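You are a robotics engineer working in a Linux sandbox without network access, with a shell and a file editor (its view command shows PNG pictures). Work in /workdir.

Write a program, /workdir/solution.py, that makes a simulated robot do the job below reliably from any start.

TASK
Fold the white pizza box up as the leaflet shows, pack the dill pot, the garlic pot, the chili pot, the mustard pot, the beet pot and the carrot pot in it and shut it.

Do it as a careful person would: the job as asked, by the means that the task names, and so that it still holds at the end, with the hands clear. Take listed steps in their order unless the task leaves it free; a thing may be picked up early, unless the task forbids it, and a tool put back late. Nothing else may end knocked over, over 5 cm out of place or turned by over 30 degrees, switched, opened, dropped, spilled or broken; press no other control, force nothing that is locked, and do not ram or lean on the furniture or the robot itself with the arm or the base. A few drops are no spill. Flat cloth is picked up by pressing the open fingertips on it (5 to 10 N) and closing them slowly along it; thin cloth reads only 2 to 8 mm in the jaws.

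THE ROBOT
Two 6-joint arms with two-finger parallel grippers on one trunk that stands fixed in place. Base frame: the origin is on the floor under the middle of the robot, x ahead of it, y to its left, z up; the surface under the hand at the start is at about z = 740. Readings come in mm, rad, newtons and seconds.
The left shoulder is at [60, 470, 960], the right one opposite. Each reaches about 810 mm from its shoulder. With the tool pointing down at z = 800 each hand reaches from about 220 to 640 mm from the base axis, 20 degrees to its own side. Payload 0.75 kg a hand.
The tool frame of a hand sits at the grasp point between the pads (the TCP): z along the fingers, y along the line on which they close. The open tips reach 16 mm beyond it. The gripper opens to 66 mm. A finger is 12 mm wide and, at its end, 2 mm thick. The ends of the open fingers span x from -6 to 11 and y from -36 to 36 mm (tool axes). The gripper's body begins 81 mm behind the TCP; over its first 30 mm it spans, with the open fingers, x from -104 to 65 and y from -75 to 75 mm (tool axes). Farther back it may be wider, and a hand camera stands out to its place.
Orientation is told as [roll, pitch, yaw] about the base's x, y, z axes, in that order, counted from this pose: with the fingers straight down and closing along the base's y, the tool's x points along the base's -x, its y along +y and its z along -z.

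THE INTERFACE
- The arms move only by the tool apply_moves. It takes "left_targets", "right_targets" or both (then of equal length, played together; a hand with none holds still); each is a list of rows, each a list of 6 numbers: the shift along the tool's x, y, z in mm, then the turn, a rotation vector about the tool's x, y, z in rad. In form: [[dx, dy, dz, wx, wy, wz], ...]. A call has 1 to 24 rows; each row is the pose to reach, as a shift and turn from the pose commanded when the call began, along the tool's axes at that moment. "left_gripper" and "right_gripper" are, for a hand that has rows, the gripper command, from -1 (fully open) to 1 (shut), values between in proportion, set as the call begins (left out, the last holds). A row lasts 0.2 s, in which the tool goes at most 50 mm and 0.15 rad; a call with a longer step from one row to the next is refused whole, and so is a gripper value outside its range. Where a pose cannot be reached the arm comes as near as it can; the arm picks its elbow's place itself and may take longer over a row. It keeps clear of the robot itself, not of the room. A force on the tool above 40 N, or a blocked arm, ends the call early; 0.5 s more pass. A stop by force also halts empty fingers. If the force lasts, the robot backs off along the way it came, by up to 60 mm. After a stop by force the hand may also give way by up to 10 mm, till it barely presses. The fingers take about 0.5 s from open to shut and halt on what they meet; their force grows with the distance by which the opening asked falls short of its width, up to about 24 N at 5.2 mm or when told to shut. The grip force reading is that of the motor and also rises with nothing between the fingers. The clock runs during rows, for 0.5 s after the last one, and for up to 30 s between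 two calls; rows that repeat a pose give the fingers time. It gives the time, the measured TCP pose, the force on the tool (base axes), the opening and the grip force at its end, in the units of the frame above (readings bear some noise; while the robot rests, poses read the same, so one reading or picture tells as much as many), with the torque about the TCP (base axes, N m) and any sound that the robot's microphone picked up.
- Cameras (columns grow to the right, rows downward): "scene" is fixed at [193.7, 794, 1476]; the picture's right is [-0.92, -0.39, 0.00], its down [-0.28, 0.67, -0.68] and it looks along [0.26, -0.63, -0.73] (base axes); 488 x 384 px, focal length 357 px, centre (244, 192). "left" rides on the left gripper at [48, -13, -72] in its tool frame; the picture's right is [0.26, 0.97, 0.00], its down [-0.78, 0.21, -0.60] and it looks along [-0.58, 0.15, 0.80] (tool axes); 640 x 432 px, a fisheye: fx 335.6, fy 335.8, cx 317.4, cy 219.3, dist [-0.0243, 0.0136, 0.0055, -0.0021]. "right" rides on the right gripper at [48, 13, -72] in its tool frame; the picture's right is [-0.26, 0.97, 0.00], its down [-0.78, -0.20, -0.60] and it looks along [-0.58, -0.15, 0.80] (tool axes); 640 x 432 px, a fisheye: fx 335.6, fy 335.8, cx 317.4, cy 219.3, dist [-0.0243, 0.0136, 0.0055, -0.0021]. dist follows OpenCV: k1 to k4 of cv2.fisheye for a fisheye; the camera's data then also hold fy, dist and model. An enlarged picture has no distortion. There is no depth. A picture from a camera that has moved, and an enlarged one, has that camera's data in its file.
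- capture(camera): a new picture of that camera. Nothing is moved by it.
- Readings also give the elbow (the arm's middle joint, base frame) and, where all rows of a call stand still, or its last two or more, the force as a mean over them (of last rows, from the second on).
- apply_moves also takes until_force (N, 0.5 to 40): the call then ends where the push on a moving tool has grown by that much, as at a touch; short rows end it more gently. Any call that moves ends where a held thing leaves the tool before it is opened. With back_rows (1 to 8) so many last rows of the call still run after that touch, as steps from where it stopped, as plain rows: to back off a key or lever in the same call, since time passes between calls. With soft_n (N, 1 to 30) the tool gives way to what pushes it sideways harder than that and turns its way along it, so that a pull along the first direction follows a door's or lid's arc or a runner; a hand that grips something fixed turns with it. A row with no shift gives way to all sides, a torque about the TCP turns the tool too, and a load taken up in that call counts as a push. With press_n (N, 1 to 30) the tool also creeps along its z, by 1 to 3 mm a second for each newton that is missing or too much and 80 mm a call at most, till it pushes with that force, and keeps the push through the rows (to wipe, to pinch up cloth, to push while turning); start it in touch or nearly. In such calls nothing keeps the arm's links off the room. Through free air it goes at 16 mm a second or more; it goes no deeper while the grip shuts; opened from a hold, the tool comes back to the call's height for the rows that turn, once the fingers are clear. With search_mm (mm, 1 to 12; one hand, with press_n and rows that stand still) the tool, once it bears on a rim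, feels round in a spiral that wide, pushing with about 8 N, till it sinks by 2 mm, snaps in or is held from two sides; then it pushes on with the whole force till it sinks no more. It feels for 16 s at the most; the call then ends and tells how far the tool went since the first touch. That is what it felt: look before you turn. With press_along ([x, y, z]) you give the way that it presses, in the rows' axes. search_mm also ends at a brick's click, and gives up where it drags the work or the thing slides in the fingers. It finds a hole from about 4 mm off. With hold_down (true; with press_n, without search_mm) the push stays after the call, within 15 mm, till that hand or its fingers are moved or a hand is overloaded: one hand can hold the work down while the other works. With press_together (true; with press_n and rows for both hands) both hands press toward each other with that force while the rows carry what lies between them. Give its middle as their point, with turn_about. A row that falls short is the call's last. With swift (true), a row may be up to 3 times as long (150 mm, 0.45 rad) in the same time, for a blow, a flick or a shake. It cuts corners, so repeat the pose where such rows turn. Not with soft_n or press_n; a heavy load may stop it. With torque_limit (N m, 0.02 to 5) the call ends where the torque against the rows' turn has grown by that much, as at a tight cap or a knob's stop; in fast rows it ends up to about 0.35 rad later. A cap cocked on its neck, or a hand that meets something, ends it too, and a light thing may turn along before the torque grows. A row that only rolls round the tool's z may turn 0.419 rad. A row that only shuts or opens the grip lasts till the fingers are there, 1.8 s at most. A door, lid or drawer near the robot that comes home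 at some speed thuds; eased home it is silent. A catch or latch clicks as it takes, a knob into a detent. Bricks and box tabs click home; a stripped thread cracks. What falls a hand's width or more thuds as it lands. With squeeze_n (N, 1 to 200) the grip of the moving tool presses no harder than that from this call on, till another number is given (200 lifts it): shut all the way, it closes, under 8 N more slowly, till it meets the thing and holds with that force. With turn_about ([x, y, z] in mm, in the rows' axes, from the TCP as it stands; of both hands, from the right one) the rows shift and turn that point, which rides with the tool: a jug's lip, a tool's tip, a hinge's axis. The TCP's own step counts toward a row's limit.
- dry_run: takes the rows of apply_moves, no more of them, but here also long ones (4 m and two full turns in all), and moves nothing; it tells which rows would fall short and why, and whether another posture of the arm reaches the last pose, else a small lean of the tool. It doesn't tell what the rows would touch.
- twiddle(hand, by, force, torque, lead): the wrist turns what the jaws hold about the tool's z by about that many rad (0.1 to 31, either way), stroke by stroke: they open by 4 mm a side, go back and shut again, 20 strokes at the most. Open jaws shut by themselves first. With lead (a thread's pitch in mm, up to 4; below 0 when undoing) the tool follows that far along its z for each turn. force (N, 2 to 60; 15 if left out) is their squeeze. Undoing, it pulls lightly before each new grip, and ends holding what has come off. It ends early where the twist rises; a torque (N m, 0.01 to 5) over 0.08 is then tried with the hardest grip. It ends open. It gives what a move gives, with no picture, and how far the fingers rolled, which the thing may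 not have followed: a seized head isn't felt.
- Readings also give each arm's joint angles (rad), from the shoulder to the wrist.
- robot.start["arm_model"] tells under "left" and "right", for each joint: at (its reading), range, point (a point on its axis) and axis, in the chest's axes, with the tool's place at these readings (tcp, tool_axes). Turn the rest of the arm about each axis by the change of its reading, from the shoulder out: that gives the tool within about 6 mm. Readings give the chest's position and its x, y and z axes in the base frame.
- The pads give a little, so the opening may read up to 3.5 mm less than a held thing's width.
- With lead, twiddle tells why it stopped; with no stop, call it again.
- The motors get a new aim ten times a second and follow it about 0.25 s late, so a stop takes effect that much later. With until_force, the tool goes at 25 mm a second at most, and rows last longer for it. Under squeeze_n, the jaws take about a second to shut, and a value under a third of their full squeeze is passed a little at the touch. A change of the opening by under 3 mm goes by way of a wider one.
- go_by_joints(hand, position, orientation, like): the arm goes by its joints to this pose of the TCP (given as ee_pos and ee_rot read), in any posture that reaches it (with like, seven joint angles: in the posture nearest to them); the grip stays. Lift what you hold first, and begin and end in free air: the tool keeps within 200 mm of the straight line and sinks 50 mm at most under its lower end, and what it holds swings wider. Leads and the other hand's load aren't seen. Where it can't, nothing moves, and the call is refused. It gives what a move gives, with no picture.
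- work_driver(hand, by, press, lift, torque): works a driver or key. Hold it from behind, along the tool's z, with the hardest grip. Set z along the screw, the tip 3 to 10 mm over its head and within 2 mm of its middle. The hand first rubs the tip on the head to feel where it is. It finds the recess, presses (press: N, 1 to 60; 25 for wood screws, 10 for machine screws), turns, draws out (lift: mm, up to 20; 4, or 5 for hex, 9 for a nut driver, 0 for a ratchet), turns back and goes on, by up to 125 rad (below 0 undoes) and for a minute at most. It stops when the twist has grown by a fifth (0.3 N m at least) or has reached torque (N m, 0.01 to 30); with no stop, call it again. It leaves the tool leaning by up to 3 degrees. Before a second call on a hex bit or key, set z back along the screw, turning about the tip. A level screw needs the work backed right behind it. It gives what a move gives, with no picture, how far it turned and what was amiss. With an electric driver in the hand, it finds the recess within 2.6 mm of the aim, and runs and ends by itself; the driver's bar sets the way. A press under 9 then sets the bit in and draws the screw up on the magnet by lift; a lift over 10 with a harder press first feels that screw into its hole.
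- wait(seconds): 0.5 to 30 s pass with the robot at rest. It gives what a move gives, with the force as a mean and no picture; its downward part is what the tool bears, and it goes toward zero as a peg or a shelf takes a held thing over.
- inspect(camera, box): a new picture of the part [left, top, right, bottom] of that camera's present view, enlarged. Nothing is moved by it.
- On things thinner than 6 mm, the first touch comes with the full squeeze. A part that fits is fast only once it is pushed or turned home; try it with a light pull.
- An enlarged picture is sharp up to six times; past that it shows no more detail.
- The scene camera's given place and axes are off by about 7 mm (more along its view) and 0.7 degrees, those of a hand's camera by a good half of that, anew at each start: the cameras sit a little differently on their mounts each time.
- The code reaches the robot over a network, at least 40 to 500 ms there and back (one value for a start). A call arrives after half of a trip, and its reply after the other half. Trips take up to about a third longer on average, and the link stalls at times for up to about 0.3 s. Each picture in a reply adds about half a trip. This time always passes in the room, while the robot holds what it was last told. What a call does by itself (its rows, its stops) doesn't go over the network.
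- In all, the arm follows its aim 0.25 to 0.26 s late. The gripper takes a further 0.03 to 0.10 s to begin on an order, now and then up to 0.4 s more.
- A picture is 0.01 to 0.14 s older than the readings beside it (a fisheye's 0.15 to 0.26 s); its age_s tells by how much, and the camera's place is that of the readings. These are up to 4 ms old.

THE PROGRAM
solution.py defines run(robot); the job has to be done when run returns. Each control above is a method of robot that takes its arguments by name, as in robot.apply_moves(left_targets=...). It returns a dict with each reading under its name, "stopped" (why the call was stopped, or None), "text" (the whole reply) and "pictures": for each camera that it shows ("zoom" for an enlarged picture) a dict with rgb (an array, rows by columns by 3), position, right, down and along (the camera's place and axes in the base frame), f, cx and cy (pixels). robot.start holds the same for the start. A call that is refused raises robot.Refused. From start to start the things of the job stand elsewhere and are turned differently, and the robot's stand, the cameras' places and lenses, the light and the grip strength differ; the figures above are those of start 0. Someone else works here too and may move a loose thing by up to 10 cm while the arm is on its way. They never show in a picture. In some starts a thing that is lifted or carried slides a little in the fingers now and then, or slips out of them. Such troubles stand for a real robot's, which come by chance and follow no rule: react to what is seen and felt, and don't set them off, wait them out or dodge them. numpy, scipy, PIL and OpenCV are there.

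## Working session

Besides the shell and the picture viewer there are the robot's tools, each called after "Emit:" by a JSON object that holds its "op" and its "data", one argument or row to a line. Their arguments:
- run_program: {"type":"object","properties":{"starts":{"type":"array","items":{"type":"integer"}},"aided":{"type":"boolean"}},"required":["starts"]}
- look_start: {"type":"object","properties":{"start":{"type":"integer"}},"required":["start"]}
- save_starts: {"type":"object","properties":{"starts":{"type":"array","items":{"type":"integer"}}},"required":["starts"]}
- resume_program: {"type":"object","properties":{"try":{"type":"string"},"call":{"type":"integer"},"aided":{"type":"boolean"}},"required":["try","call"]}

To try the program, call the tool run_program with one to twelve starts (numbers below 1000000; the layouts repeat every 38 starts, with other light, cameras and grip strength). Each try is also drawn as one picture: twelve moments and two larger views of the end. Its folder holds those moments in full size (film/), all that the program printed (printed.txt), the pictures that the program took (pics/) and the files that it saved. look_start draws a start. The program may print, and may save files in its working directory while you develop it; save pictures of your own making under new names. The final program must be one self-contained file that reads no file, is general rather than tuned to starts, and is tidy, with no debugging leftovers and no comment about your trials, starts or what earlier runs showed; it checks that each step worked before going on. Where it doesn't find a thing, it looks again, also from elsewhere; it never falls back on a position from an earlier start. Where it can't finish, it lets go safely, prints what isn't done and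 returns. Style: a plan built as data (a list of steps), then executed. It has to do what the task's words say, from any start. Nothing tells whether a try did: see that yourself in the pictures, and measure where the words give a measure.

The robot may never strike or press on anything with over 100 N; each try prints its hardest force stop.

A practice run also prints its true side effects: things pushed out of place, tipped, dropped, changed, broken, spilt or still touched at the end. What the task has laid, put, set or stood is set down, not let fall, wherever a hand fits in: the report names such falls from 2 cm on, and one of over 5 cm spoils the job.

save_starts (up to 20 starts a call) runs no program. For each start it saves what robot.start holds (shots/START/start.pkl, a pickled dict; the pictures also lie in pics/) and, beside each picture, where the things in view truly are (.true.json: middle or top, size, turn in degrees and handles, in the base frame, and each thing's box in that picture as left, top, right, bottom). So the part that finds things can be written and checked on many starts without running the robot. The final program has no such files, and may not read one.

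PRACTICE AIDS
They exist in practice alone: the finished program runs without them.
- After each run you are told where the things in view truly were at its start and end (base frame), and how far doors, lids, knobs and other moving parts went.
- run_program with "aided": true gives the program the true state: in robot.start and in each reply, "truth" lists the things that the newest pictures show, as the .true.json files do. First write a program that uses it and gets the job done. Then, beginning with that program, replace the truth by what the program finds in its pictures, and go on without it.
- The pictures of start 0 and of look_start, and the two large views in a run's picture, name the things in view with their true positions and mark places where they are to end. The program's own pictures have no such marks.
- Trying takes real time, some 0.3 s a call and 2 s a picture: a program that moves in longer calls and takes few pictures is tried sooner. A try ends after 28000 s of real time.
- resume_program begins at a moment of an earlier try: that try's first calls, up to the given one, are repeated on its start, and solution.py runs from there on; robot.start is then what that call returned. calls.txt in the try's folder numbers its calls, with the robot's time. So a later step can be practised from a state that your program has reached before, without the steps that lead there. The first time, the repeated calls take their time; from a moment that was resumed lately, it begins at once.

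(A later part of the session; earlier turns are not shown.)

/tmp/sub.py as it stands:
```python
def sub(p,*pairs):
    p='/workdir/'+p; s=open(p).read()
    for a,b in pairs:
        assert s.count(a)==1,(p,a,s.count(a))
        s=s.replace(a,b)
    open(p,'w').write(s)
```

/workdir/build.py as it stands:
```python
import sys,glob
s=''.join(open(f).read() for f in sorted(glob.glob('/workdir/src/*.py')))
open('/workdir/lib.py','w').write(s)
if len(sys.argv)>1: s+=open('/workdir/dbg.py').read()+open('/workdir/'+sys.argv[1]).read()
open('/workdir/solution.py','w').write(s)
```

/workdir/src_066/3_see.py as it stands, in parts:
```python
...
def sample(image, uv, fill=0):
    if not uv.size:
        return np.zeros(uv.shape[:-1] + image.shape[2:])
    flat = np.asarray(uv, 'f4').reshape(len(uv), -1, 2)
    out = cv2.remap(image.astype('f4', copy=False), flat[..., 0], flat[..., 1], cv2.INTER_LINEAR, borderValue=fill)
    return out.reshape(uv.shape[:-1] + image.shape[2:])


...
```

```bash
cd /workdir; cat src/1_base.py src/2_box.py src/3_see.py
```

```text
"""Fold a pizza box from its flat blank, pack the six pots in it and shut the lid.

Lengths are in mm. Angles are in degrees, except for joints and rotation vectors. The box frame lies in the middle of
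the base, with X toward the right side wall, Y toward the lid and Z up from the table.
"""
from collections import namedtuple
from contextlib import suppress
from copy import copy
from itertools import product

import cv2
import numpy as np
from scipy import ndimage
from scipy.optimize import least_squares
from scipy.spatial import KDTree
from scipy.spatial.transform import Rotation


class Trouble(Exception):
    """Something did not go as planned; the step is tried again."""


# ---------------------------------------------------------------------------------------------------------- geometry

def vec(*v):
    return np.array(v, float)


def sin(deg):
    return np.sin(np.radians(deg))


def cos(deg):
    return np.cos(np.radians(deg))


def norm(v):
    return np.linalg.norm(v, axis=-1)


def rot(v):
    return cv2.Rodrigues(np.asarray(v, float))[0]


def log_rot(R):
    return Rotation.from_matrix(R).as_rotvec()


def rot_x(deg):
    return rot([np.radians(deg), 0, 0])


def rot_y(deg):
    return rot([0, np.radians(deg), 0])


def rot_z(deg):
    return rot([0, 0, np.radians(deg)])


def level(deg):
    """Unit vector in the x-y plane."""
    return vec(cos(deg), sin(deg), 0)


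def rising(deg):
    """Unit vector in the x-z plane."""
    return vec(cos(deg), 0, sin(deg))


def distance_to(things, points):
    """How far each point lies from the nearest of the things, seen from above."""
    return KDTree(things[:, :2]).query(points[:, :2])[0]


def bearing(v):
    return np.degrees(np.arctan2(v[1], v[0]))


UP = vec(0, 0, 1)
TABLE = 740.0

# --------------------------------------------------------------------------------------------------------- the robot

SHOULDER = {'left': vec(60, 470, 960), 'right': vec(60, -470, 960)}
UPPER_ARM, FOREARM, HAND, ELBOW_OFFSET = 305.94, 300.0, 199.7, 0.1974
JOINT_LOW = vec(-3.05, -1.815, 0.035, -3.05, -1.83, -3.05)
JOINT_HIGH = vec(3.05, 1.2217, 3.106, 3.05, 2.199, 3.05)
STIFFNESS = vec(65, 250, 200, 90, 120, 10)  # N m / rad
POINTING_DOWN = np.diag([-1.0, 1, -1])
TIP = vec(4.3, 0, 16.3)  # between the fingertips, in the tool frame
CAMERA_AT = vec(48.4, -12.9, -72.2)
CAMERA_AXES = np.array([[.2565, .9665, 0], [-.7758, .2059, -.5965], [-.5765, .153, .8026]]).T
MOUNT = {'left': (CAMERA_AT, CAMERA_AXES),
         'right': (CAMERA_AT * [1, -1, 1], np.diag([1, -1, 1]) @ CAMERA_AXES @ np.diag([-1, 1, 1]))}
HULL = np.array([(x, s * y, z) for s in (1, -1) for x, y, z in
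                 ((-130, 30, -120), (65, 25, -72), (20, 75, -81), (-20, 75, -81), (0, 35, -200))], float)
FINGER_BALLS = np.array([(4, 2, 9, 8), (5, 7, -16, 12), (5, 12, -48, 20)], float)
HAND_BALLS = np.array([(0, 52, -96, 26), (0, -52, -96, 26), (0, 0, -100, 35), (52, 0, -78, 24), (-60, 0, -108, 34),
                       (-105, 0, -118, 32), (0, 0, -150, 42), (0, 0, -200, 45)], float)


def tool(heading, tilt=0, spin=0):
    """Tool axes with the fingers down, then tilted toward `heading`, where the camera also looks."""
    return rot_z(heading) @ rot_y(-tilt) @ POINTING_DOWN @ rot_z(spin)


def forward(side, q):
    """Tool position and axes, and a point on each joint's axis and that axis."""
    s = -1 if side == 'left' else 1
    a = rot([0, 0, s * q[0]])
    b = a @ rot([0, q[1], 0])
    c = b @ rot([0, q[2], 0])
    d = c @ rot([0, 0, s * q[3]])
    e = d @ rot([0, q[4], 0])
    f = e @ rot([0, 0, s * q[5]])
    shoulder = SHOULDER[side]
    elbow = shoulder + b @ rising(90 - np.degrees(ELBOW_OFFSET)) * UPPER_ARM
    wrist = elbow + c[:, 2] * FOREARM
    return (wrist + f[:, 2] * HAND, f, [shoulder, shoulder, elbow, wrist, wrist, wrist],
            [s * a[:, 2], a[:, 1], b[:, 1], s * c[:, 2], d[:, 1], s * e[:, 2]])


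def inverse(side, p, R, slack=0):
    """Joint angles for a tool pose, or None if it is out of reach by more than `slack`."""
    s = -1 if side == 'left' else 1
    w = p - R[:, 2] * HAND - SHOULDER[side]
    d = np.clip(norm(w), 60, UPPER_ARM + FOREARM - 1)
    if abs(norm(w) - d) > slack:
        return None
    turn, lean = np.arctan2(w[1], w[0]), np.arctan2(np.hypot(w[0], w[1]), w[2])
    upper = lean - np.arccos((UPPER_ARM ** 2 + d * d - FOREARM ** 2) / (2 * UPPER_ARM * d)) - ELBOW_OFFSET
    fore = lean + np.arccos((FOREARM ** 2 + d * d - UPPER_ARM ** 2) / (2 * FOREARM * d))
    m = (rot([0, 0, turn]) @ rot([0, fore, 0])).T @ R
    return vec(s * turn, upper, fore - upper, s * np.arctan2(m[1, 2], m[0, 2]), np.arccos(np.clip(m[2, 2], -1, 1)),
               s * np.arctan2(m[2, 1], -m[2, 0]))


def room(side, p, R):
    """How freely an arm takes a pose: 1 or more is free, below 0 is impossible."""
    reach = (UPPER_ARM + FOREARM - 4 - norm(p - R[:, 2] * HAND - SHOULDER[side])) / 30
    q = inverse(side, p, R) if reach > 0 else None
    if q is None:
        return min(reach, 0) - .1
    hull = p + HULL @ R.T
    trunk = np.maximum(hull[:, 0] - 180, hull[:, 2] - 900).min()
    return min(reach, trunk / 15, min((q - JOINT_LOW).min(), (JOINT_HIGH - q).min(), q[4] - .15) / .15)


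def strain(side, q, push, across=0):
    """How far the joints have to be aimed beyond their place for a fingertip to exert a force."""
    p, R, points, axes = forward(side, q)
    return (np.cross(p + R @ (TIP + [0, across, 0]) - np.array(points), push) * axes).sum(1) / 1000 / STIFFNESS


def balls(side, p, R, width=0):
    """The fingers, hand and forearm as spheres (x, y, z, radius)."""
    elbow, wrist = forward(side, inverse(side, p, R, np.inf))[2][2:4]
    finger = FINGER_BALLS + [0, width / 2, 0, 0]
    hand = np.r_[finger, finger * [1, -1, 1, 1], HAND_BALLS]
    return np.r_[np.c_[p + hand[:, :3] @ R.T, hand[:, 3]], np.c_[np.linspace(wrist, elbow, 6), np.full(6, 42)]]


def gap(a, b):
    return (norm(a[:, None, :3] - b[None, :, :3]) - a[:, None, 3] - b[None, :, 3]).min(initial=999)


# ----------------------------------------------------------------------------------------------------------- the box

# A panel hangs on its parent by a hinge through `hinge`; `facing` points across it. All is given for the flat blank.
Panel = namedtuple('Panel', 'parent hinge facing corners')
CARD = 3.0


def both_halves(*corners):
    return list(corners) + [(-x, y) for x, y in corners[::-1]]


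def blank_panels():
    panels = {
        'base': Panel(None, (0, 0), 0, both_halves((86.5, -91.7), (86.5, 91.6))),
        'front wall': Panel('base', (0, -91.7), -90, both_halves((87.7, -139.6), (87.7, -91.7))),
        'wall top': Panel('front wall', (0, -139.6), -90, both_halves((85.5, -146.4), (85.5, -139.6))),
        'inner wall': Panel('wall top', (0, -146.4), -90, both_halves((80.7, -191.5), (83.6, -146.4))),
        'back wall': Panel('base', (0, 91.6), 90, both_halves((86, 91.6), (86, 140.1))),
        'lid': Panel('back wall', (0, 140.1), 90, both_halves((82.3, 140.1), (82.3, 310.4))),
        'lid flap': Panel('lid', (0, 310.4), 90, both_halves((78.2, 310.4), (65.5, 353.3)))}
    for side, m in (('left', -1), ('right', 1)):
        for name, parent, hinge, facing, corners in (
                ('side', 'base', (86.5, 0), 90 - 90 * m,
                 ((86.5, -88.2), (134.35, -88.2), (134.35, 88.2), (86.5, 88.2))),
                ('front ear', f'{side} side', (110, -88.2), -90,
                 ((89, -147.3), (122.5, -147.3), (132.45, -127), (132.45, -88.2), (89, -88.2))),
                ('back ear', f'{side} side', (110, 88.2), 90,
                 ((89, 88.2), (132.45, 88.2), (132.45, 124), (122.5, 144.4), (89, 144.4))),
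                ('lid wing', 'lid', (82.3, 240), 90 - 90 * m,
                 ((82.3, 146.3), (90, 148), (98, 153.2), (106, 162), (114, 174.3), (121.8, 190), (121.8, 291.3),
                  (82.3, 306.5)))):
            corners = [(m * x, y) for x, y in corners[::m]]
            panels[f'{side} {name}'] = Panel(parent, (m * hinge[0], hinge[1]), facing, corners)
    return panels


PANELS = blank_panels()
HINGES = tuple(PANELS)[1:]
SIDES = {'left side': -1, 'right side': 1}
FRONT = ('front wall', 'wall top', 'inner wall')
COVER = ('back wall', 'lid')


def inside(corners, xy):
    """How far points lie within a convex polygon whose corners run anticlockwise."""
    corners = np.array(corners)
    along = np.roll(corners, -1, 0) - corners
    inward = along[:, ::-1] * [-1, 1] / norm(along)[:, None]
    return (xy @ inward.T - (corners * inward).sum(1)).min(-1)


def spread_over(corners, step, margin=0):
    """Points spread over a panel of the flat blank."""
    low, high = np.min(corners, 0) + margin, np.max(corners, 0) - margin
    xy = np.array(list(product(*(np.linspace(a, b, int(abs(b - a) / step) + 2) for a, b in zip(low, high)))))
    xy = xy[inside(corners, xy) > margin - .1]
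    return np.c_[xy, np.full(len(xy), CARD / 2)]


CLOUD = {name: spread_over(panel.corners, 17) for name, panel in PANELS.items()}


class Box:
    """The box's pose on the table and the angles of its hinges."""

    def __init__(self, centre, yaw, angle=()):
        self.centre, self.yaw = centre, yaw
        self.angle = dict.fromkeys(HINGES, 0.0) | dict(angle)

    def bent(self, names, angles):
        """The same box with other angles at some hinges."""
        return Box(self.centre, self.yaw, self.angle | dict(zip(names, angles)))

    def axes(self):
        return rot_z(self.yaw)

    def at(self, x, y, z=0):
        return self.centre + self.axes() @ vec(x, y, z)

    def local(self, p):
        return (p - self.centre) @ self.axes()

    def total(self, *names):
        return sum(self.angle[name] for name in names)

    def frames(self):
        """For each panel, the turn and shift that take it from the flat blank to its place."""
        frames = {'base': (self.axes(), self.centre)}
        for name in HINGES:
            parent, hinge, facing, _ = PANELS[name]
            R, p = frames[parent]
            turn, hinge = rot(level(facing - 90) * np.radians(self.angle[name])), vec(*hinge, CARD / 2)
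            frames[name] = R @ turn, p + R @ (hinge - turn @ hinge)
        return frames

    def balls(self, names=HINGES):
        """Panels as small spheres (x, y, z, radius)."""
        frames = self.frames()
        points = np.concatenate([CLOUD[name] @ frames[name][0].T + frames[name][1] for name in names])
        return np.c_[points, np.full(len(points), 3)]


def blank_slabs():
    """The panels, tabs and slots as convex slabs: their panels, their bounding planes and points along their rims."""
    slabs = [(name, panel.corners, True) for name, panel in PANELS.items()]
    for (name, x0, x1, y0, y1), m in product((('inner wall', 32, 63.5, -194.5, -190), ('base', 29.3, 65.8, -86.4, -82)),
                                             (1, -1)):
        slabs.append((name, [(m * x, y) for x, y in ((x0, y0), (x1, y0), (x1, y1), (x0, y1))[::m]], name != 'base'))
    planes, rims = [], []
    for k, (name, corners, white) in enumerate(slabs):
        joined = [panel.corners for other, panel in PANELS.items()
                  if name == panel.parent or other == PANELS[name].parent]
        own = [(*UP, CARD + .1 * (not white), white), (*-UP, 0, white)]
        corners = np.c_[corners, np.zeros(len(corners))]
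        for a, b in zip(corners, np.roll(corners, -1, 0)):
            outward, n = np.cross(b - a, UP) / norm(b - a), int(norm(b - a) / 7) + 1
            own.append((*outward, outward @ a, any(inside(other, ((a + b) / 2 + outward)[:2]) > 0 for other in joined)))
            rims += [(k, *(a + (b - a) * (i + .5) / n + z * UP), *outward) for i in range(n) for z in (0, CARD)]
        planes.append((own + own)[:10])
    return [slab[0] for slab in slabs], np.array(planes), np.array(rims)


def hangs_on(name, hinge):
    return name == hinge or name != 'base' and hangs_on(PANELS[name].parent, hinge)


# A plane is (normal, offset, whether white); a rim point is (slab, point, outward direction).
SLABS, PLANES, RIMS = blank_slabs()
CARRIED = np.array([[hangs_on(name, hinge) for hinge in HINGES] for name in SLABS])

# ---------------------------------------------------------------------------------------------------------- pictures

def sharpened(rgb):
    """Undo a soft lens's blur, which shows in how little the strongest edges flatten when they are blurred further."""
    rgb = rgb.astype('f4')
    fine, coarse = (np.hypot(*np.gradient(cv2.GaussianBlur(rgb.mean(2), (0, 0), s))) for s in (.7, 2.5))
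    crest = (coarse > np.percentile(coarse, 98)) & (fine >= .93 * cv2.dilate(fine, np.ones((3, 3))))
    variance = 5.76 / max(float(np.median(fine[crest] / coarse[crest])) ** 2 - 1, 1) - .82
    return np.clip(rgb + min(max(variance - .4, 0) / 1.44, 1) * (rgb - cv2.GaussianBlur(rgb, (0, 0), 1.2)), 0, 255)


class Picture:
    """A picture with its camera's lens and pose."""

    def __init__(self, data):
        self.rgb = sharpened(data['rgb'])
        self.p = np.array(data['position'], float)
        u, _, v = np.linalg.svd(np.c_[data['right'], data['down'], data['along']])
        self.R = u @ v
        self.f = vec(data['f'], data.get('fy', data['f']))
        self.c = vec(data['cx'], data['cy']) - .5
        self.dist = data['dist'] if data.get('model') == 'fisheye' else None
        self.joints = None
        soft = cv2.GaussianBlur(self.rgb, (0, 0), .7)
        red, blue, bright = soft[..., 0], soft[..., 2], soft.max(2)
        pale = (blue > .6 * red) & (bright > 90)
        white = np.percentile(blue[pale], 80) if pale.sum() > 200 else 180.0
        dark = cv2.morphologyEx((bright < .42 * white).astype('u1'), cv2.MORPH_OPEN, np.ones((7, 7)))
        self.dark = cv2.dilate(dark, np.ones((7, 7))).astype('f4')  # where the robot hides the scene
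        hidden = np.where(self.dark, np.nan, 0).astype('f4')
        self.card = hidden + np.maximum(blue - .35 * red, 0) / white  # high on white card, low on wood and cut edges
        self.neutral = hidden + np.clip((blue / (red + 5) - .5) / .2, 0, 1)

    def project(self, points, p=None, R=None):
        x = (points - (self.p if p is None else p)) @ (self.R if R is None else R)
        if self.dist is None:
            return self.c + self.f * x[..., :2] / np.maximum(x[..., 2:], 1)
        r = np.hypot(x[..., 0], x[..., 1]) + 1e-9
        t = np.arctan2(r, x[..., 2])
        return self.c + self.f * x[..., :2] * (t * np.polyval([*self.dist[::-1], 1], t * t) / r)[..., None]


def sample(image, uv, fill=0):
    if not uv.size:
        return np.zeros(uv.shape[:-1] + image.shape[2:])
    flat = np.asarray(uv, 'f4').reshape(len(uv), -1, 2)
    out = cv2.remap(image.astype('f4', copy=False), flat[..., 0], flat[..., 1], cv2.INTER_LINEAR, borderValue=fill)
    return out.reshape(uv.shape[:-1] + image.shape[2:])


# The outlines of the open fingertips in the left camera, about their usual pixels.
FINGERTIPS = [(vec(213, 141), np.array([[-48.1, -7.1], [1.7, -15.6], [-1.7, 15.6], [-20.7, 52.9]]), 1),
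              (vec(419.5, 191), np.array([[44.7, 11.1], [6.3, -13.0], [-6.3, 13.0], [1.0, 52.4]]), -1)]


def find_fingertips(pic, side):
    bright = cv2.GaussianBlur(pic.rgb.max(2), (0, 0), .7)
    contrast = np.log(bright + 20)

    def mirrored(uv):
        return uv if side == 'left' else uv * [-1, 1] + [2 * pic.c[0], 0]

    tips = []
    for usual, shape, turn in FINGERTIPS:
        points = np.concatenate([a + np.outer(np.linspace(.12, .88, 12), b - a) for a, b in zip(shape, shape[1:])])
        along = np.diff(shape, axis=0)
        outward = np.repeat(turn * along[:, ::-1] * [1, -1] / norm(along)[:, None], 12, axis=0)
        grid = usual + np.mgrid[-38:39, -38:39].reshape(2, -1, 1).transpose(1, 2, 0)
        outside, inside = (sample(contrast, mirrored(grid + points + k * outward)) for k in (2, -2))
        tip = grid[np.minimum(outside - inside, .7).mean(1).argmax(), 0]
        steps = np.arange(-5, 5.1, .5)
        for spread in (2, .8, .8):
            profile = sample(bright, mirrored((tip + points)[:, None] + outward[:, None] * steps[:, None]))
            rise = np.maximum(profile[:, 2:] - profile[:, :-2], 0) ** 2
            offset = rise @ steps[1:-1] / (rise.sum(1) + 1e-6)
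            weight = np.minimum(rise.max(1) / 300, 1) / (1 + (offset / spread) ** 2)
            tip = tip + np.linalg.solve(outward.T @ (outward * weight[:, None]) + 1e-3 * np.eye(2),
                                        outward.T @ (weight * offset))
        tips.append(mirrored(tip))
    return np.array(tips)
```

```bash
cd /workdir; sed -n 1,224p src/3b_track.py; cat src/4_arms.py
```

```text
# ------------------------------------------------------------------------------------------------------ seeing the box

# Points at which white card should end in a picture, and the directions across the edge, in space and in pixels.
Outline = namedtuple('Outline', 'slab point across uv step weight')


def outline(box, pic):
    frames = box.frames()
    R, p = (np.array([frames[name][i] for name in SLABS]) for i in (0, 1))
    eye = np.einsum('sj,sjk->sk', pic.p - p, R)
    slab, point, outward = RIMS[:, 0].astype(int), RIMS[:, 1:4], RIMS[:, 4:]
    sight = eye[slab] - point
    above, beside = eye[slab, 2] - CARD / 2, (sight * outward).sum(1)
    near = (above > 0) == (point[:, 2] > 0)
    weight = np.hypot(above, beside)
    across = (abs(above)[:, None] * outward - np.outer(beside * np.sign(above), UP)) / weight[:, None]
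    weight /= norm(sight)
    point = np.einsum('njk,nk->nj', R[slab], point) + p[slab]
    uv = pic.project(point)
    use = (near | (beside > 0)) & (sample(pic.dark, uv, 1) < .3)
    slab, point, across, uv, weight, near = (a[use] for a in (slab, point, across, uv, weight, near))
    across = np.einsum('njk,nk->nj', R[slab], across)

    # Cast a ray on either side of each point, to see what the picture should show there.
    margin = across * norm(point - pic.p)[:, None] / 200
    rays = (np.r_[point - margin, point + margin] - pic.p).astype('f4')
    height = PLANES[..., 3] - np.einsum('skj,sj->sk', PLANES[..., :3], eye) + 1e-6
    normals = (np.einsum('sij,skj->ski', R, PLANES[..., :3]) / height[..., None]).astype('f4')
    nearness, behind = normals @ rays.T, np.float32(2 ** 30) * (height > 0)[..., None]
    entering = nearness + behind
    enter, leave = entering.min(1), (nearness + (behind - 2 ** 30)).max(1)
    enter *= enter > np.maximum(leave, 0)
    first, hit = enter.argmax(0), enter.max(0) > 0
    plane = entering[first, :, np.arange(len(rays))].argmin(1)
    white, own = (hit * PLANES[first, plane, 4]).reshape(2, -1), (hit & (first == np.tile(slab, 2))).reshape(2, -1)
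    sign = (white[0] - white[1]) * np.where(near, own.any(0), own[0] & (abs(PLANES[first, plane, 2])[:len(slab)] < .5))
    slab, point, across, uv, weight = (a[sign != 0] for a in (slab, point, across * sign[:, None], uv, weight))
    return Outline(slab, point, across, uv, pic.project(point + across) - uv, weight)


def measure(pic, edges, reach):
    """How far each edge lies from where it is expected (mm), and how plainly it shows (0 to 1)."""
    scale = norm(edges.step)
    offset, strength = find_card_edges(pic, edges.uv, edges.step / scale[:, None], reach)
    return offset / scale, strength


def find_card_edges(pic, uv, outward, reach):
    steps = np.arange(-reach - 2, reach + 2.1, .5)
    card = sample(pic.card, uv[:, None] + outward[:, None] * steps[:, None], np.nan)
    drop = np.nan_to_num(card[:, :-4] - card[:, 4:])
    before, mid, after = drop[:, :-2], drop[:, 1:-1], drop[:, 2:]
    contrast = np.nan_to_num(mid / (card[:, :-6] + card[:, 6:] + .1))
    strength = np.clip((contrast - .1) / .25, 0, 1) * ((mid >= before) & (mid > after) & (before > 0) & (after > 0))
    at = np.arange(len(uv)), (strength / (1 + (steps[3:-3] / reach) ** 2)).argmax(1)
    curvature = np.minimum(before[at] - 2 * mid[at] + after[at], -1e-6)
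    offset = steps[3:-3][at[1]] + .25 * (before[at] - after[at]) / curvature
    return np.clip(offset, -reach, reach), strength[at]


def agreement(box, pics, tolerance=2.5):
    """How many more of the expected edges show in the pictures than by chance, and how many are expected."""
    found = expected = 0
    for pic in pics:
        edges = outline(box, pic)
        offset, strength = measure(pic, edges, 5)
        found += edges.weight @ (strength / (1 + (offset / tolerance) ** 4))
        expected += edges.weight.sum()
    return found - .35 * expected, expected


def search_pose(box, pics, reach, turn, step=4, without=()):
    """The box shifted and turned to where its outline fits best."""
    shifts = np.arange(-reach, reach + 1, step)
    shifts = np.array(list(product(shifts, shifts, [0])), 'f4')
    turns = np.arange(-turn, turn + .1, step * .6)
    score = -1e-5 * ((shifts ** 2).sum(1) + 9 * turns[:, None] ** 2)
    for pic in pics:
        edges = outline(box, pic)
        use = np.flatnonzero(~CARRIED[edges.slab][:, [HINGES.index(name) for name in without]].any(1))[::2]
        for k, angle in enumerate(turns):
            points = (edges.point[use] - box.centre) @ rot_z(angle).T + box.centre
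            margin = pic.project(points + step * edges.across[use] @ rot_z(angle).T) - pic.project(points)
            uv = pic.project(points + shifts[:, None])
            drop = sample(pic.neutral, uv - margin, np.nan) - sample(pic.neutral, uv + margin, np.nan)
            score[k] += np.nan_to_num(drop - .2) @ edges.weight[use]
    k, i = np.unravel_index(score.argmax(), score.shape)
    return Box(box.centre + shifts[i], box.yaw + turns[k], box.angle)


# Two hinges that fold together are searched as one: how much of their total falls to the first.
PAIRS = {'inner wall': ('wall top', (0, 76, 100, 124), (0, 3, 22, 44)),
         'lid': ('back wall', (0, 14, 57, 106, 150, 181), (0, 16, 42, 51, 80, 88))}


def search_hinge(box, pics, name):
    """The box with the angle at this hinge that fits best, and by how much that beats any far different angle."""
    if name in PAIRS:
        first, totals, shares = PAIRS[name]
        angles = np.r_[box.total(first, name), np.arange(-2, 184) if name == 'lid' else np.arange(-2, 125, 3)]
        shares = np.interp(angles, totals, shares)
        boxes = [box.bent((first, name), (share, a - share)) for a, share in zip(angles, shares)]
    else:
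        angles = np.r_[box.angle[name], np.arange(-3, 108, 3)]
        boxes = [box.bent([name], [a]) for a in angles]
    if name == 'front wall':  # it stands upright only with the inner wall rolled in, and else that springs out again
        loose = (35, 77) if box.total(*FRONT[1:]) > 150 else [box.angle[other] for other in FRONT[1:]]
        boxes = [box.bent(FRONT, (a, *(loose if a < 78 else (82, 98)))) for a in angles]
    boxes[0] = box
    unlikely = abs(angles - angles[0]) / 40 + np.clip(.55 * angles[0] - angles, 0, 30) / 3  # a crease stays bent
    score = np.array([agreement(other, pics)[0] for other in boxes]) - unlikely
    best = score.argmax()
    return boxes[best], score[best] - score[abs(angles - angles[best]) > 25].max()


def leeway(box, moved):
    """How far the box may be from what is known of it: its shift (x, y, z), its turn and each hinge's angle."""
    frames = box.frames()
    slack = {name: 20 if name in moved and name != 'wall top' else .3 if frames[name][0][2, 2] > .99 else 3.5
             for name in HINGES}
    if box.angle['front wall'] > 78:
        slack['inner wall'] = 3.5
    if box.total(*COVER) > 168:
        slack['back wall'] = .8
    return vec(50, 50, 1.5, 20, *slack.values())


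def sensitivity(box, edges, pivot):
    """How each edge moves with each of these, when the box turns about `pivot`."""
    frames = [(*frame, PANELS[name]) for name, frame in box.frames().items()][1:]
    axes = np.array([UP] + [R @ level(panel.facing - 90) for R, _, panel in frames])
    pivots = np.array([pivot] + [R @ vec(*panel.hinge, CARD / 2) + p for R, p, panel in frames])
    turning = np.radians(np.cross(edges.point[:, None] - pivots, edges.across[:, None]) * axes).sum(2)
    turning[:, 1:] *= CARRIED[edges.slab]
    return np.c_[edges.across, turning]


def doubt_left(box, pics, moved, pivot):
    """How uncertain the place of `pivot` and the hinges that moved would be after pictures from these poses."""
    known = np.diag(leeway(box, moved) ** -2)
    for pic in pics:
        edges = outline(box, pic)
        J = sensitivity(box, edges, pivot)
        known += J.T * edges.weight * np.minimum(norm(edges.step), 1.4) ** 2 / 3 @ J
    doubt = np.sqrt(np.diag(np.linalg.inv(known)))
    return doubt[:2].max() + 2 * doubt[3] + sum(doubt[4 + HINGES.index(name)] for name in moved) / 6


def refine(box, prior, pics, moved, pivot, reaches=(9, 6, 4, 3)):
    """Fit the pose and the angles to the edges nearby. Returns the box and how uncertain the place of `pivot` is."""
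    start, x, spread = box, vec(0, 0, 0, 0, *box.angle.values()), leeway(box, moved)
    usual = vec(0, 0, 0, 0, *((box if name in moved else prior).angle[name] for name in HINGES))
    for reach in reaches:
        rows = []
        for pic in pics:
            edges = outline(box, pic)
            offset, strength = measure(pic, edges, reach)
            rows.append(np.c_[sensitivity(box, edges, pivot), offset, strength * edges.weight])
        rows, change = np.concatenate(rows), np.zeros(len(x))
        J, offset, weight = rows[:, :-2], rows[:, -2], rows[:, -1]
        for scale in (reach / 2, reach / 3, reach / 4, reach / 4):
            weighted = J.T * weight / (1 + ((offset - J @ change) / scale) ** 2) / 1.2 ** 2
            covariance = np.linalg.inv(weighted @ J + np.diag(spread ** -2))
            change = covariance @ (weighted @ offset + (usual - x) / spread ** 2)
        x += change
        box = Box(pivot + rot_z(x[3]) @ (start.centre - pivot) + x[:3], start.yaw + x[3], zip(HINGES, x[4:]))
    box.centre[2] = prior.centre[2]
    return box, np.sqrt(np.diag(covariance)[:2].max())


def track(box, pics, moved, pivot):
    """The box as pictures show it, and how sure that is: 1 or more is certain, under 0.5 is a mere guess."""
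    span = (40, 9.6) if len(pics) < 3 else (108, 25.2, 6) if len(pics) < 5 else (180, 59.4, 9)
    starts = [search_pose(box, pics, *span, without=without) for without in dict.fromkeys([(), moved])]
    if moved and moved[0] != 'back wall' and box.total(*moved) < 60:
        starts += [search_pose(box.bent(moved[-1:], [angle]), pics, *span) for angle in (48, 74)]
    options = []
    for k, start in enumerate(starts):
        if all(norm(start.centre - other.centre) > 5 for other in starts[:k]):
            guess = refine(start, box, pics, moved, pivot, (9, 5))[0].bent(moved, [box.angle[name] for name in moved])
            margins = []
            for name in moved:
                if name not in ('wall top', 'back wall') and (name != 'inner wall' or guess.angle['front wall'] < 78):
                    guess, margin = search_hinge(guess, pics, name)
                    margins.append(margin)
            guess, doubt = refine(guess, box, pics, moved, pivot)
            options.append((*agreement(guess, pics), guess, doubt, margins))
    found, expected, guess, doubt, margins = max(options, key=lambda option: option[0])
    margins += [(found - other[0]) / 2 for other in options if norm(other[2].centre - guess.centre) > 6]
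    return guess, min(found / (.15 * expected + 6), 1 / doubt, .5 + min(margins, default=9) / 8)


def search_tilt(box, pic):
    """The picture with its camera turned to where the box's outline fits best."""
    edges, pic = outline(box, pic), copy(pic)
    turns = np.radians(list(product(range(-8, 9), range(-8, 9), range(-6, 7, 2))))
    options = pic.R @ Rotation.from_rotvec(turns).as_matrix()
    uv, margin = pic.project(edges.point[::2], R=options), 6 * edges.step[::2] / norm(edges.step[::2])[:, None]
    drop = sample(pic.neutral, uv - margin, np.nan) - sample(pic.neutral, uv + margin, np.nan)
    pic.R = options[(np.nan_to_num(drop - .2) @ edges.weight[::2]).argmax()]
    return pic


def fit_camera(pic, box):
    """Fit the camera's pose to the edges nearby: how many more fit than must, their points, pixels and normals."""
    pic = copy(pic)
    for reach in (16, 12, 8, 5, 3, 3):
        edges = outline(box, pic)
        offset, strength = measure(pic, edges, reach)
        scale = norm(edges.step)
        J, change = np.c_[edges.across, np.cross(edges.point - box.centre, edges.across)] * scale[:, None], np.zeros(6)
        for _ in range(4):
            miss = offset * scale - J @ change
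            weighted = J.T * strength / (max(.5, reach / 5) ** 2 + miss ** 2)
            change = np.linalg.solve(weighted @ J + np.diag([.001] * 3 + [400] * 3), weighted @ (offset * scale))
        back = rot(-change[3:])
        pic.p, pic.R = box.centre + back @ (pic.p - box.centre - change[:3]), back @ pic.R
    found = strength > .5
    pixels, normals = edges.uv + edges.step * offset[:, None], edges.step / scale[:, None]
    spare = (found & (abs(miss) < 1)).sum() - .55 * len(found) - 10
    return spare, box.local(edges.point[found]), pixels[found], normals[found]



# ---------------------------------------------------------------------------------------------------------- the arms

class Arm:
    """One arm. It corrects for the joints' offsets, friction and softness."""

    def __init__(self, bot, side):
        self.bot, self.side = bot, side
        self.offsets, self.mount = np.zeros(6), MOUNT[side]
        self.lag_up = np.radians([.12, .6, .55, .1, .35, .15])
        self.lag_down = np.radians([.12, 1.15, .5, .25, .45, .15])
        self.aim = self.travel = self.lens = None
        self.command, self.direction = self.reading(), np.zeros(6)
        self.adrift = room(side, *self.command) < .1  # a stretched arm may stand short of its command

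    def rebase(self):
        """After a stop the robot counts from about where the tool stands."""
        self.command, self.direction, self.adrift = self.reading(), np.zeros(6), True

    def anchor(self):
        """Command the pose that the tool has, so that the rows count from a known pose again."""
        if self.adrift:
            p, R = self.reading()
            with suppress(self.bot.robot.Refused):
                reply = self.bot.robot.go_by_joints(
                    hand=self.side, position=p.tolist(), like=self.value('joint angles').tolist(),
                    orientation=Rotation.from_matrix(R @ POINTING_DOWN).as_euler('xyz').tolist())
                self.command, self.adrift = (p, R), False
                self.bot.note(reply)

    def value(self, name):
        return np.array(self.bot.last[f'{self.side}_{name}'])

    def reading(self):
        return self.value('ee_pos'), Rotation.from_euler('xyz', self.value('ee_rot')).as_matrix() @ POINTING_DOWN

    def opening(self):
        return float(self.value('opening'))

    def grip_force(self):
        return float(self.value('gripper_force'))

    def pressing(self):
        return self.value('contact_force')[2]

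    def joints(self):
        told, solved = np.delete(self.value('joint angles'), 2), inverse(self.side, *self.reading())
        return told if solved is None or abs(solved - told).max() > .02 else (told + solved) / 2

    def pose(self):
        return forward(self.side, self.joints() + self.offsets)[:2]

    def tip(self, finger=0):
        p, R = self.pose()
        return p + R @ (TIP + [0, finger * self.opening() / 2, 0])

    def solve(self, p, R):
        q = inverse(self.side, p, R, 6)
        if q is None or np.maximum(q - self.offsets - JOINT_HIGH, JOINT_LOW - q + self.offsets).max() > .04:
            raise Trouble(f'the {self.side} hand cannot reach there')
        return np.clip(q - self.offsets, JOINT_LOW + .002, JOINT_HIGH - .002)

    def joint_path(self, start, way, step, turn, by_joints):
        path = []
        for (p0, R0), (p1, R1) in zip([start] + way, way):
            if by_joints:
                q0, q1 = self.solve(p0, R0), self.solve(p1, R1)
                n = max(abs(q1 - q0) @ [600, 600, 450, 0, 200, 0] / step, abs(q1 - q0).max() / turn)
                path += list(np.linspace(q0, q1, int(n) + 2)[1:])
            else:
                w = log_rot(R0.T @ R1)
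                n = max(1, int(np.ceil(max(norm(p1 - p0) / step, norm(w) / turn))))
                path += [self.solve(p0 + (p1 - p0) * i / n, R0 @ rot(w * i / n)) for i in range(1, n + 1)]
        return path

    def go(self, *way, width=None, step=35, turn=.13, by_joints=False, mode='fresh', push=None, finger=0, **options):
        """Move through poses. `push` is a force for a fingertip to exert.

        Mode 'fresh' starts from the measured pose and 'free' also learns the friction. 'track' goes on from the last
        aim, and 'hold' does so without changing the allowance for friction.
        """
        fresh = mode in ('fresh', 'free')
        start = self.pose() if fresh else self.aim
        q = self.joints() if fresh else self.solve(*start)
        path = self.joint_path(start, list(way), step, turn, by_joints)
        self.aim, self.travel = way[-1], path[-1] - (path[-3] if len(path) > 2 else self.joints())
        poses = []
        for goal in path:
            moving = (abs(goal - q) > (.0007 if fresh else .002)) & (mode != 'hold')
            self.direction, q = np.where(moving, np.sign(goal - q), self.direction), np.where(moving, goal, q)
            command = goal + self.lag_up * (self.direction > 0) - self.lag_down * (self.direction < 0)
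            if push is not None:
                command += strain(self.side, goal, push, finger * self.opening() / 2)
            command = np.clip(command, JOINT_LOW + .002, JOINT_HIGH - .002)
            command[2] = max(command[2], .21)
            poses.append(forward(self.side, command)[:2])
        stop = self.send(poses, width, **options)
        if mode == 'free' and not stop:
            self.learn()
        return stop

    def send(self, poses, width=None, **options):
        """Play commanded poses, with the jaws told to `width`. Returns why the robot stopped early, if it did."""
        rows = []
        for (p0, R0), (p1, R1) in zip([self.command] + poses, poses):
            w = log_rot(R0.T @ R1)
            n = int(max(norm(p1 - p0) / 48, norm(w) / .145)) + 1
            rows += [(p0 + (p1 - p0) * i / n, R0 @ rot(w * i / n)) for i in range(1, n + 1)]
        if width is not None:
            options[f'{self.side}_gripper'] = float(np.clip(1 - width / 33, -1, 1))
        for first in range(0, len(rows), 24):
            part, (p0, R0) = rows[first:first + 24], self.command
            options[f'{self.side}_targets'] = [[*(R0.T @ (p - p0)), *log_rot(R0.T @ R)] for p, R in part]
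            reply = self.bot.note(self.bot.robot.apply_moves(**options))
            self.command = part[-1]
            if reply['stopped'] or 'out of reach' in reply['text']:
                self.rebase()
                if 'would meet' in reply['text']:
                    raise Trouble('the robot is in its own way')
                return reply['stopped'] or 'out of reach'
        return None

    def learn(self):
        """Update how far each joint trails its command."""
        command = inverse(self.side, *self.command)
        if command is not None:
            lag = command - self.joints()
            self.lag_up += .4 * (self.travel > .01) * (np.clip(lag, -.01, .035) - self.lag_up)
            self.lag_down += .4 * (self.travel < -.01) * (np.clip(-lag, -.01, .035) - self.lag_down)

    def to(self, *way, within=.7, tries=4, **options):
        """Move through free air and correct until the tool is at the last pose."""
        if self.go(*way, mode='free', **options):
            raise Trouble(f'the {self.side} hand met something')
        self.correct(*way[-1], within, tries)

    def correct(self, p, R, within, tries):
        goal = self.solve(p, R)
        for _ in range(tries):
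            now, axes = self.pose()
            command = inverse(self.side, *self.command)
            if command is None or (norm(now - p) < within and norm(log_rot(axes @ R.T)) < .008):
                return
            error = goal - self.joints()
            off = abs(error) > [.0008, .0008, .001, .003, .002, .004]
            reversing = off & (np.sign(error) != self.direction)
            lag = .85 * np.where(error > 0, self.lag_up, -self.lag_down)
            command = np.where(reversing, goal + lag, command + off * error)
            self.direction = np.where(off, np.sign(error), self.direction)
            pose = forward(self.side, np.clip(command, JOINT_LOW, JOINT_HIGH))[:2]
            if norm(pose[0] - self.command[0]) > 45:
                return
            self.send([pose])

    def jaws(self, width, rows=3, **options):
        return self.send([self.command] * rows, width, **options)

    def rise(self, height):
        """Lift the fingertips straight up to at least this height above the table."""
        p, R = self.pose()
        lift = TABLE + height - min(self.tip(1)[2], self.tip(-1)[2])
        if lift > 8:
            above = [p + lift * UP + k * level(bearing(SHOULDER[self.side] - p)) for k in (0, 15, 30, 50)]
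            self.go((max(above, key=lambda at: min(room(self.side, at, R), .1)), R))

    def raised(self, p, R, height, back):
        """A pose above this one and drawn toward the shoulder, farther if need be; or None."""
        inward = level(bearing(SHOULDER[self.side] - p))
        options = (vec(*p[:2], max(p[2], TABLE + height)) + (back + k) * inward for k in (0, 30, 60, 90))
        return next(((at, R) for at in options if room(self.side, at, R) > .2), None)

    def way_to(self, p, R):
        """Poses that lead to this one without brushing the other arm, the box or anything else."""
        other = self.bot.left if self is self.bot.right else self.bot.right
        groups = [balls(other.side, *other.pose(), other.opening()) + [0, 0, 0, 10], self.bot.things]
        groups += [self.bot.box.balls()] if self.bot.box else []
        here, options = self.pose(), []
        for k, detour in enumerate((None, (0, 80), (150, 0), (210, 0), (150, 80), (280, 0), (280, 80), (340, 0))):
            way = [self.raised(*here, *detour), self.raised(p, R, *detour), (p, R)] if detour else [(p, R)]
            if all(way):
                path = [self.joints()] + self.joint_path(here, way, 25, .2, True)
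                bodies = [balls(self.side, *forward(self.side, q + self.offsets)[:2], self.opening()) for q in path]
                gaps = np.array([[gap(group, body) for group in groups] for body in bodies])
                options.append(((gaps - gaps[[0, -1]].min(0, initial=12)).min(), -k, way))
                if options[-1][0] > -2:
                    break
        return max(options)[2]

    def swing(self, p, R, **options):
        """Go to a pose in free air by the joints."""
        self.anchor()
        if self.go(*self.way_to(p, R), by_joints=True, mode='free', **options):
            raise Trouble(f'the {self.side} hand met something')

    def park(self):
        s = 1 if self.side == 'left' else -1
        p = vec(330, s * 320, TABLE + 280)
        if norm(self.pose()[0] - p) > 30:
            self.rise(75)
            self.swing(p, tool(-s * 20), width=66, squeeze_n=200)

    def camera(self, joints, offsets=None, mount=None):
        p, R = forward(self.side, joints + (self.offsets if offsets is None else offsets))[:2]
        at, axes = mount or self.mount
        return p + R @ at, R @ axes

    def picture(self):
        """A picture from the resting hand, with the corrected camera pose."""
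        self.jaws(None, 1)
        pic = Picture(self.bot.robot.capture(camera=self.side)['pictures'][self.side])
        at, axes = MOUNT[self.side]
        R = pic.R @ axes.T
        pic.joints = inverse(self.side, pic.p - R @ at, R, np.inf)
        pic.p, pic.R = self.camera(pic.joints)
        return pic

    def picture_from(self, options):
        """A picture from the cheapest of these poses."""
        if not options:
            raise Trouble('there is no view of that place')
        self.rise(75)
        self.swing(*min(options, key=lambda option: option[0])[1:], width=66, squeeze_n=200)
        return self.picture()

    def foresee(self, p, R):
        """The camera as it would stand at this tool pose, with the part of its view that the fingers hide."""
        pic = copy(self.lens)
        pic.p, pic.R = p + R @ self.mount[0], R @ self.mount[1]
        return pic

    def calibrate(self, views, box, move_box):
        """Fit the joint offsets, the camera mount and maybe the blank's pose to views of the flat blank."""
        views = [(pic, *fit) for pic in views for fit in [fit_flat(pic, box)] if fit]
        if len(views) < 3:
            raise Trouble(f'the {self.side} camera does not see the blank well enough')
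        self.lens = copy(views[0][0])
        self.lens.dark = np.median([view[0].dark for view in views], 0)
        seen_tips = np.median([find_fingertips(view[0], self.side) for view in views], 0)
        tips = TIP + np.outer([-1, 1] if self.side == 'left' else [1, -1], [0, 32.9, 0])
        spread = vec(1.5, 1, 1, 1.5, 2, 3, 3, 3, 3, .4, .4, .4, *([60, 60, 1.5, 8] if move_box else [.3, .3, .3, .1]))
        at, axes = MOUNT[self.side]

        def unpack(x):
            mount = at + x[6:9], rot(np.radians(x[9:12])) @ axes
            return np.radians(x[:6]), mount, box.centre + x[12:15], box.yaw + x[15]

        def errors(x):
            offsets, mount, centre, yaw = unpack(x)
            out = [x / spread, (views[0][0].project(tips, *mount) - seen_tips).ravel() / .7]
            for pic, model, pixels, outward in views:
                uv = pic.project(centre + model @ rot_z(yaw).T, *self.camera(pic.joints, offsets, mount))
                r = ((uv - pixels) * outward).sum(1)
                out.append(r / (1 + (r / .7) ** 2) ** .25 / 1.2)
            return np.concatenate(out)

        fit = least_squares(errors, np.zeros(16))
        if np.percentile(abs(fit.fun), 85) > 1.2:
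            raise Trouble(f'the views of the {self.side} camera do not agree')
        self.offsets, self.mount, centre, yaw = unpack(fit.x)
        if move_box:
            box.centre, box.yaw = centre, yaw


class Bot:
    """The robot and what it knows of the job."""

    def __init__(self, robot):
        self.robot, self.last = robot, robot.start
        self.left, self.right = Arm(self, 'left'), Arm(self, 'right')
        self.box = None
        self.fixed = {}  # the angles of hinges that are locked
        self.pots = {}
        self.free_to = None  # the y up to which the table is bare beyond the lid
        self.clear_from = 165  # the least y of the box at which the pots leave room to fold its front
        self.bare_spots = None
        self.things = np.zeros((0, 4))  # whatever else stands on the table, as spheres
        self.finished = set()
        self.clicks = 0
        self.retries = self.misses = 0  # this step's failed tries, and those in which the right hand missed the box

    def note(self, reply):
        self.last = reply
        self.clicks += reply['text'].count('click')
        if reply['stopped']:
            self.left.rebase()
            self.right.rebase()
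        return reply

    def wait(self, seconds):
        self.note(self.robot.wait(seconds=seconds))

    def viewpoints(self, arm, target, heading, height):
        """Tool poses that hold the camera above a point, or as nearly as may be, and how far each is from that."""
        home, card = level(bearing(SHOULDER[arm.side] - target)), self.box and self.box.balls()
        for turn in range(-150, 181, 30):
            R = tool(heading + turn)
            for back in range(0, 330, 15):
                p = target + height * UP + 70 * R[:, 0] - R @ arm.mount[0] + back * home
                if room(arm.side, p, R) > .6 and p[0] > 230:
                    if not self.box or gap(card, balls(arm.side, p, R, 66)) > 20:
                        yield abs(turn) + back, p, R
                    break

    def view(self, arm, target, heading, height):
        """Take a picture of a place from above."""
        return arm.picture_from(list(self.viewpoints(arm, target, heading, height)))

    def look(self, at=(0, 0), moved=(), heading=None, height=215):
        """Update the box's pose and the hinges that `moved`. Take the most telling views until it is certain."""
        arm, box, pics = self.left, self.box, []
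        heading = bearing(-arm.pose()[1][:, 0]) if heading is None else heading
        pivot, inward = box.at(*at), box.at(0, 60) - box.at(*at)
        moved = tuple(name for name in moved if name not in self.fixed)
        for higher in (0, 25, 130, 150, 60):
            options = []
            for target in (pivot, pivot + inward * min(1, 55 / (norm(inward) + 1))):
                for detour, p, R in self.viewpoints(arm, target, heading, height + higher):
                    pic = arm.foresee(p, R)
                    if all(pic.R[:, 2] @ other.R[:, 2] < .93 for other in pics):
                        options.append((doubt_left(box, pics + [pic], moved, pivot) + detour / 600, p, R))
            pics.append(arm.picture_from(options))
            guess, sureness = track(box, pics, moved, pivot)
            if sureness >= 1 - .12 * (len(pics) - 1):
                box.centre, box.yaw, box.angle = guess.centre, guess.yaw, guess.angle | self.fixed
                return pics[-1]
        raise Trouble('the box cannot be made out')
```

```bash
cd /workdir; cat > /tmp/e.py <<'EOF'
import sys; sys.path.insert(0,'/tmp')
from sub import sub
sub('src/3_see.py',("outside, inside = (sample(contrast","outer, inner = (sample(contrast"),("np.minimum(outside - inside, .7)","np.minimum(outer - inner, .7)"))
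EOF
python /tmp/e.py; python build.py; awk 'length>120' src/*.py; python -m pyflakes solution.py 2>&1 | head; grep -n "truth\|open(\|pickle\|log.txt" solution.py; wc -l solution.py; python v/early.py 1068; md5sum solution.py; cp solution.py /tmp/final_071.py; rm -rf src_071; cp -r src src_071
```

```text
python3.13: No module named pyflakes
2128 solution.py
1068 e9/-2 l tips [[-4, 4], [-2, 5]] dark 0.33 pots 2 r tips [[7, -5], [-2, -2]] dark 0.30 pots 4 gap 189 
17b3bab0541c1c89613adccc83f486c7  solution.py
```

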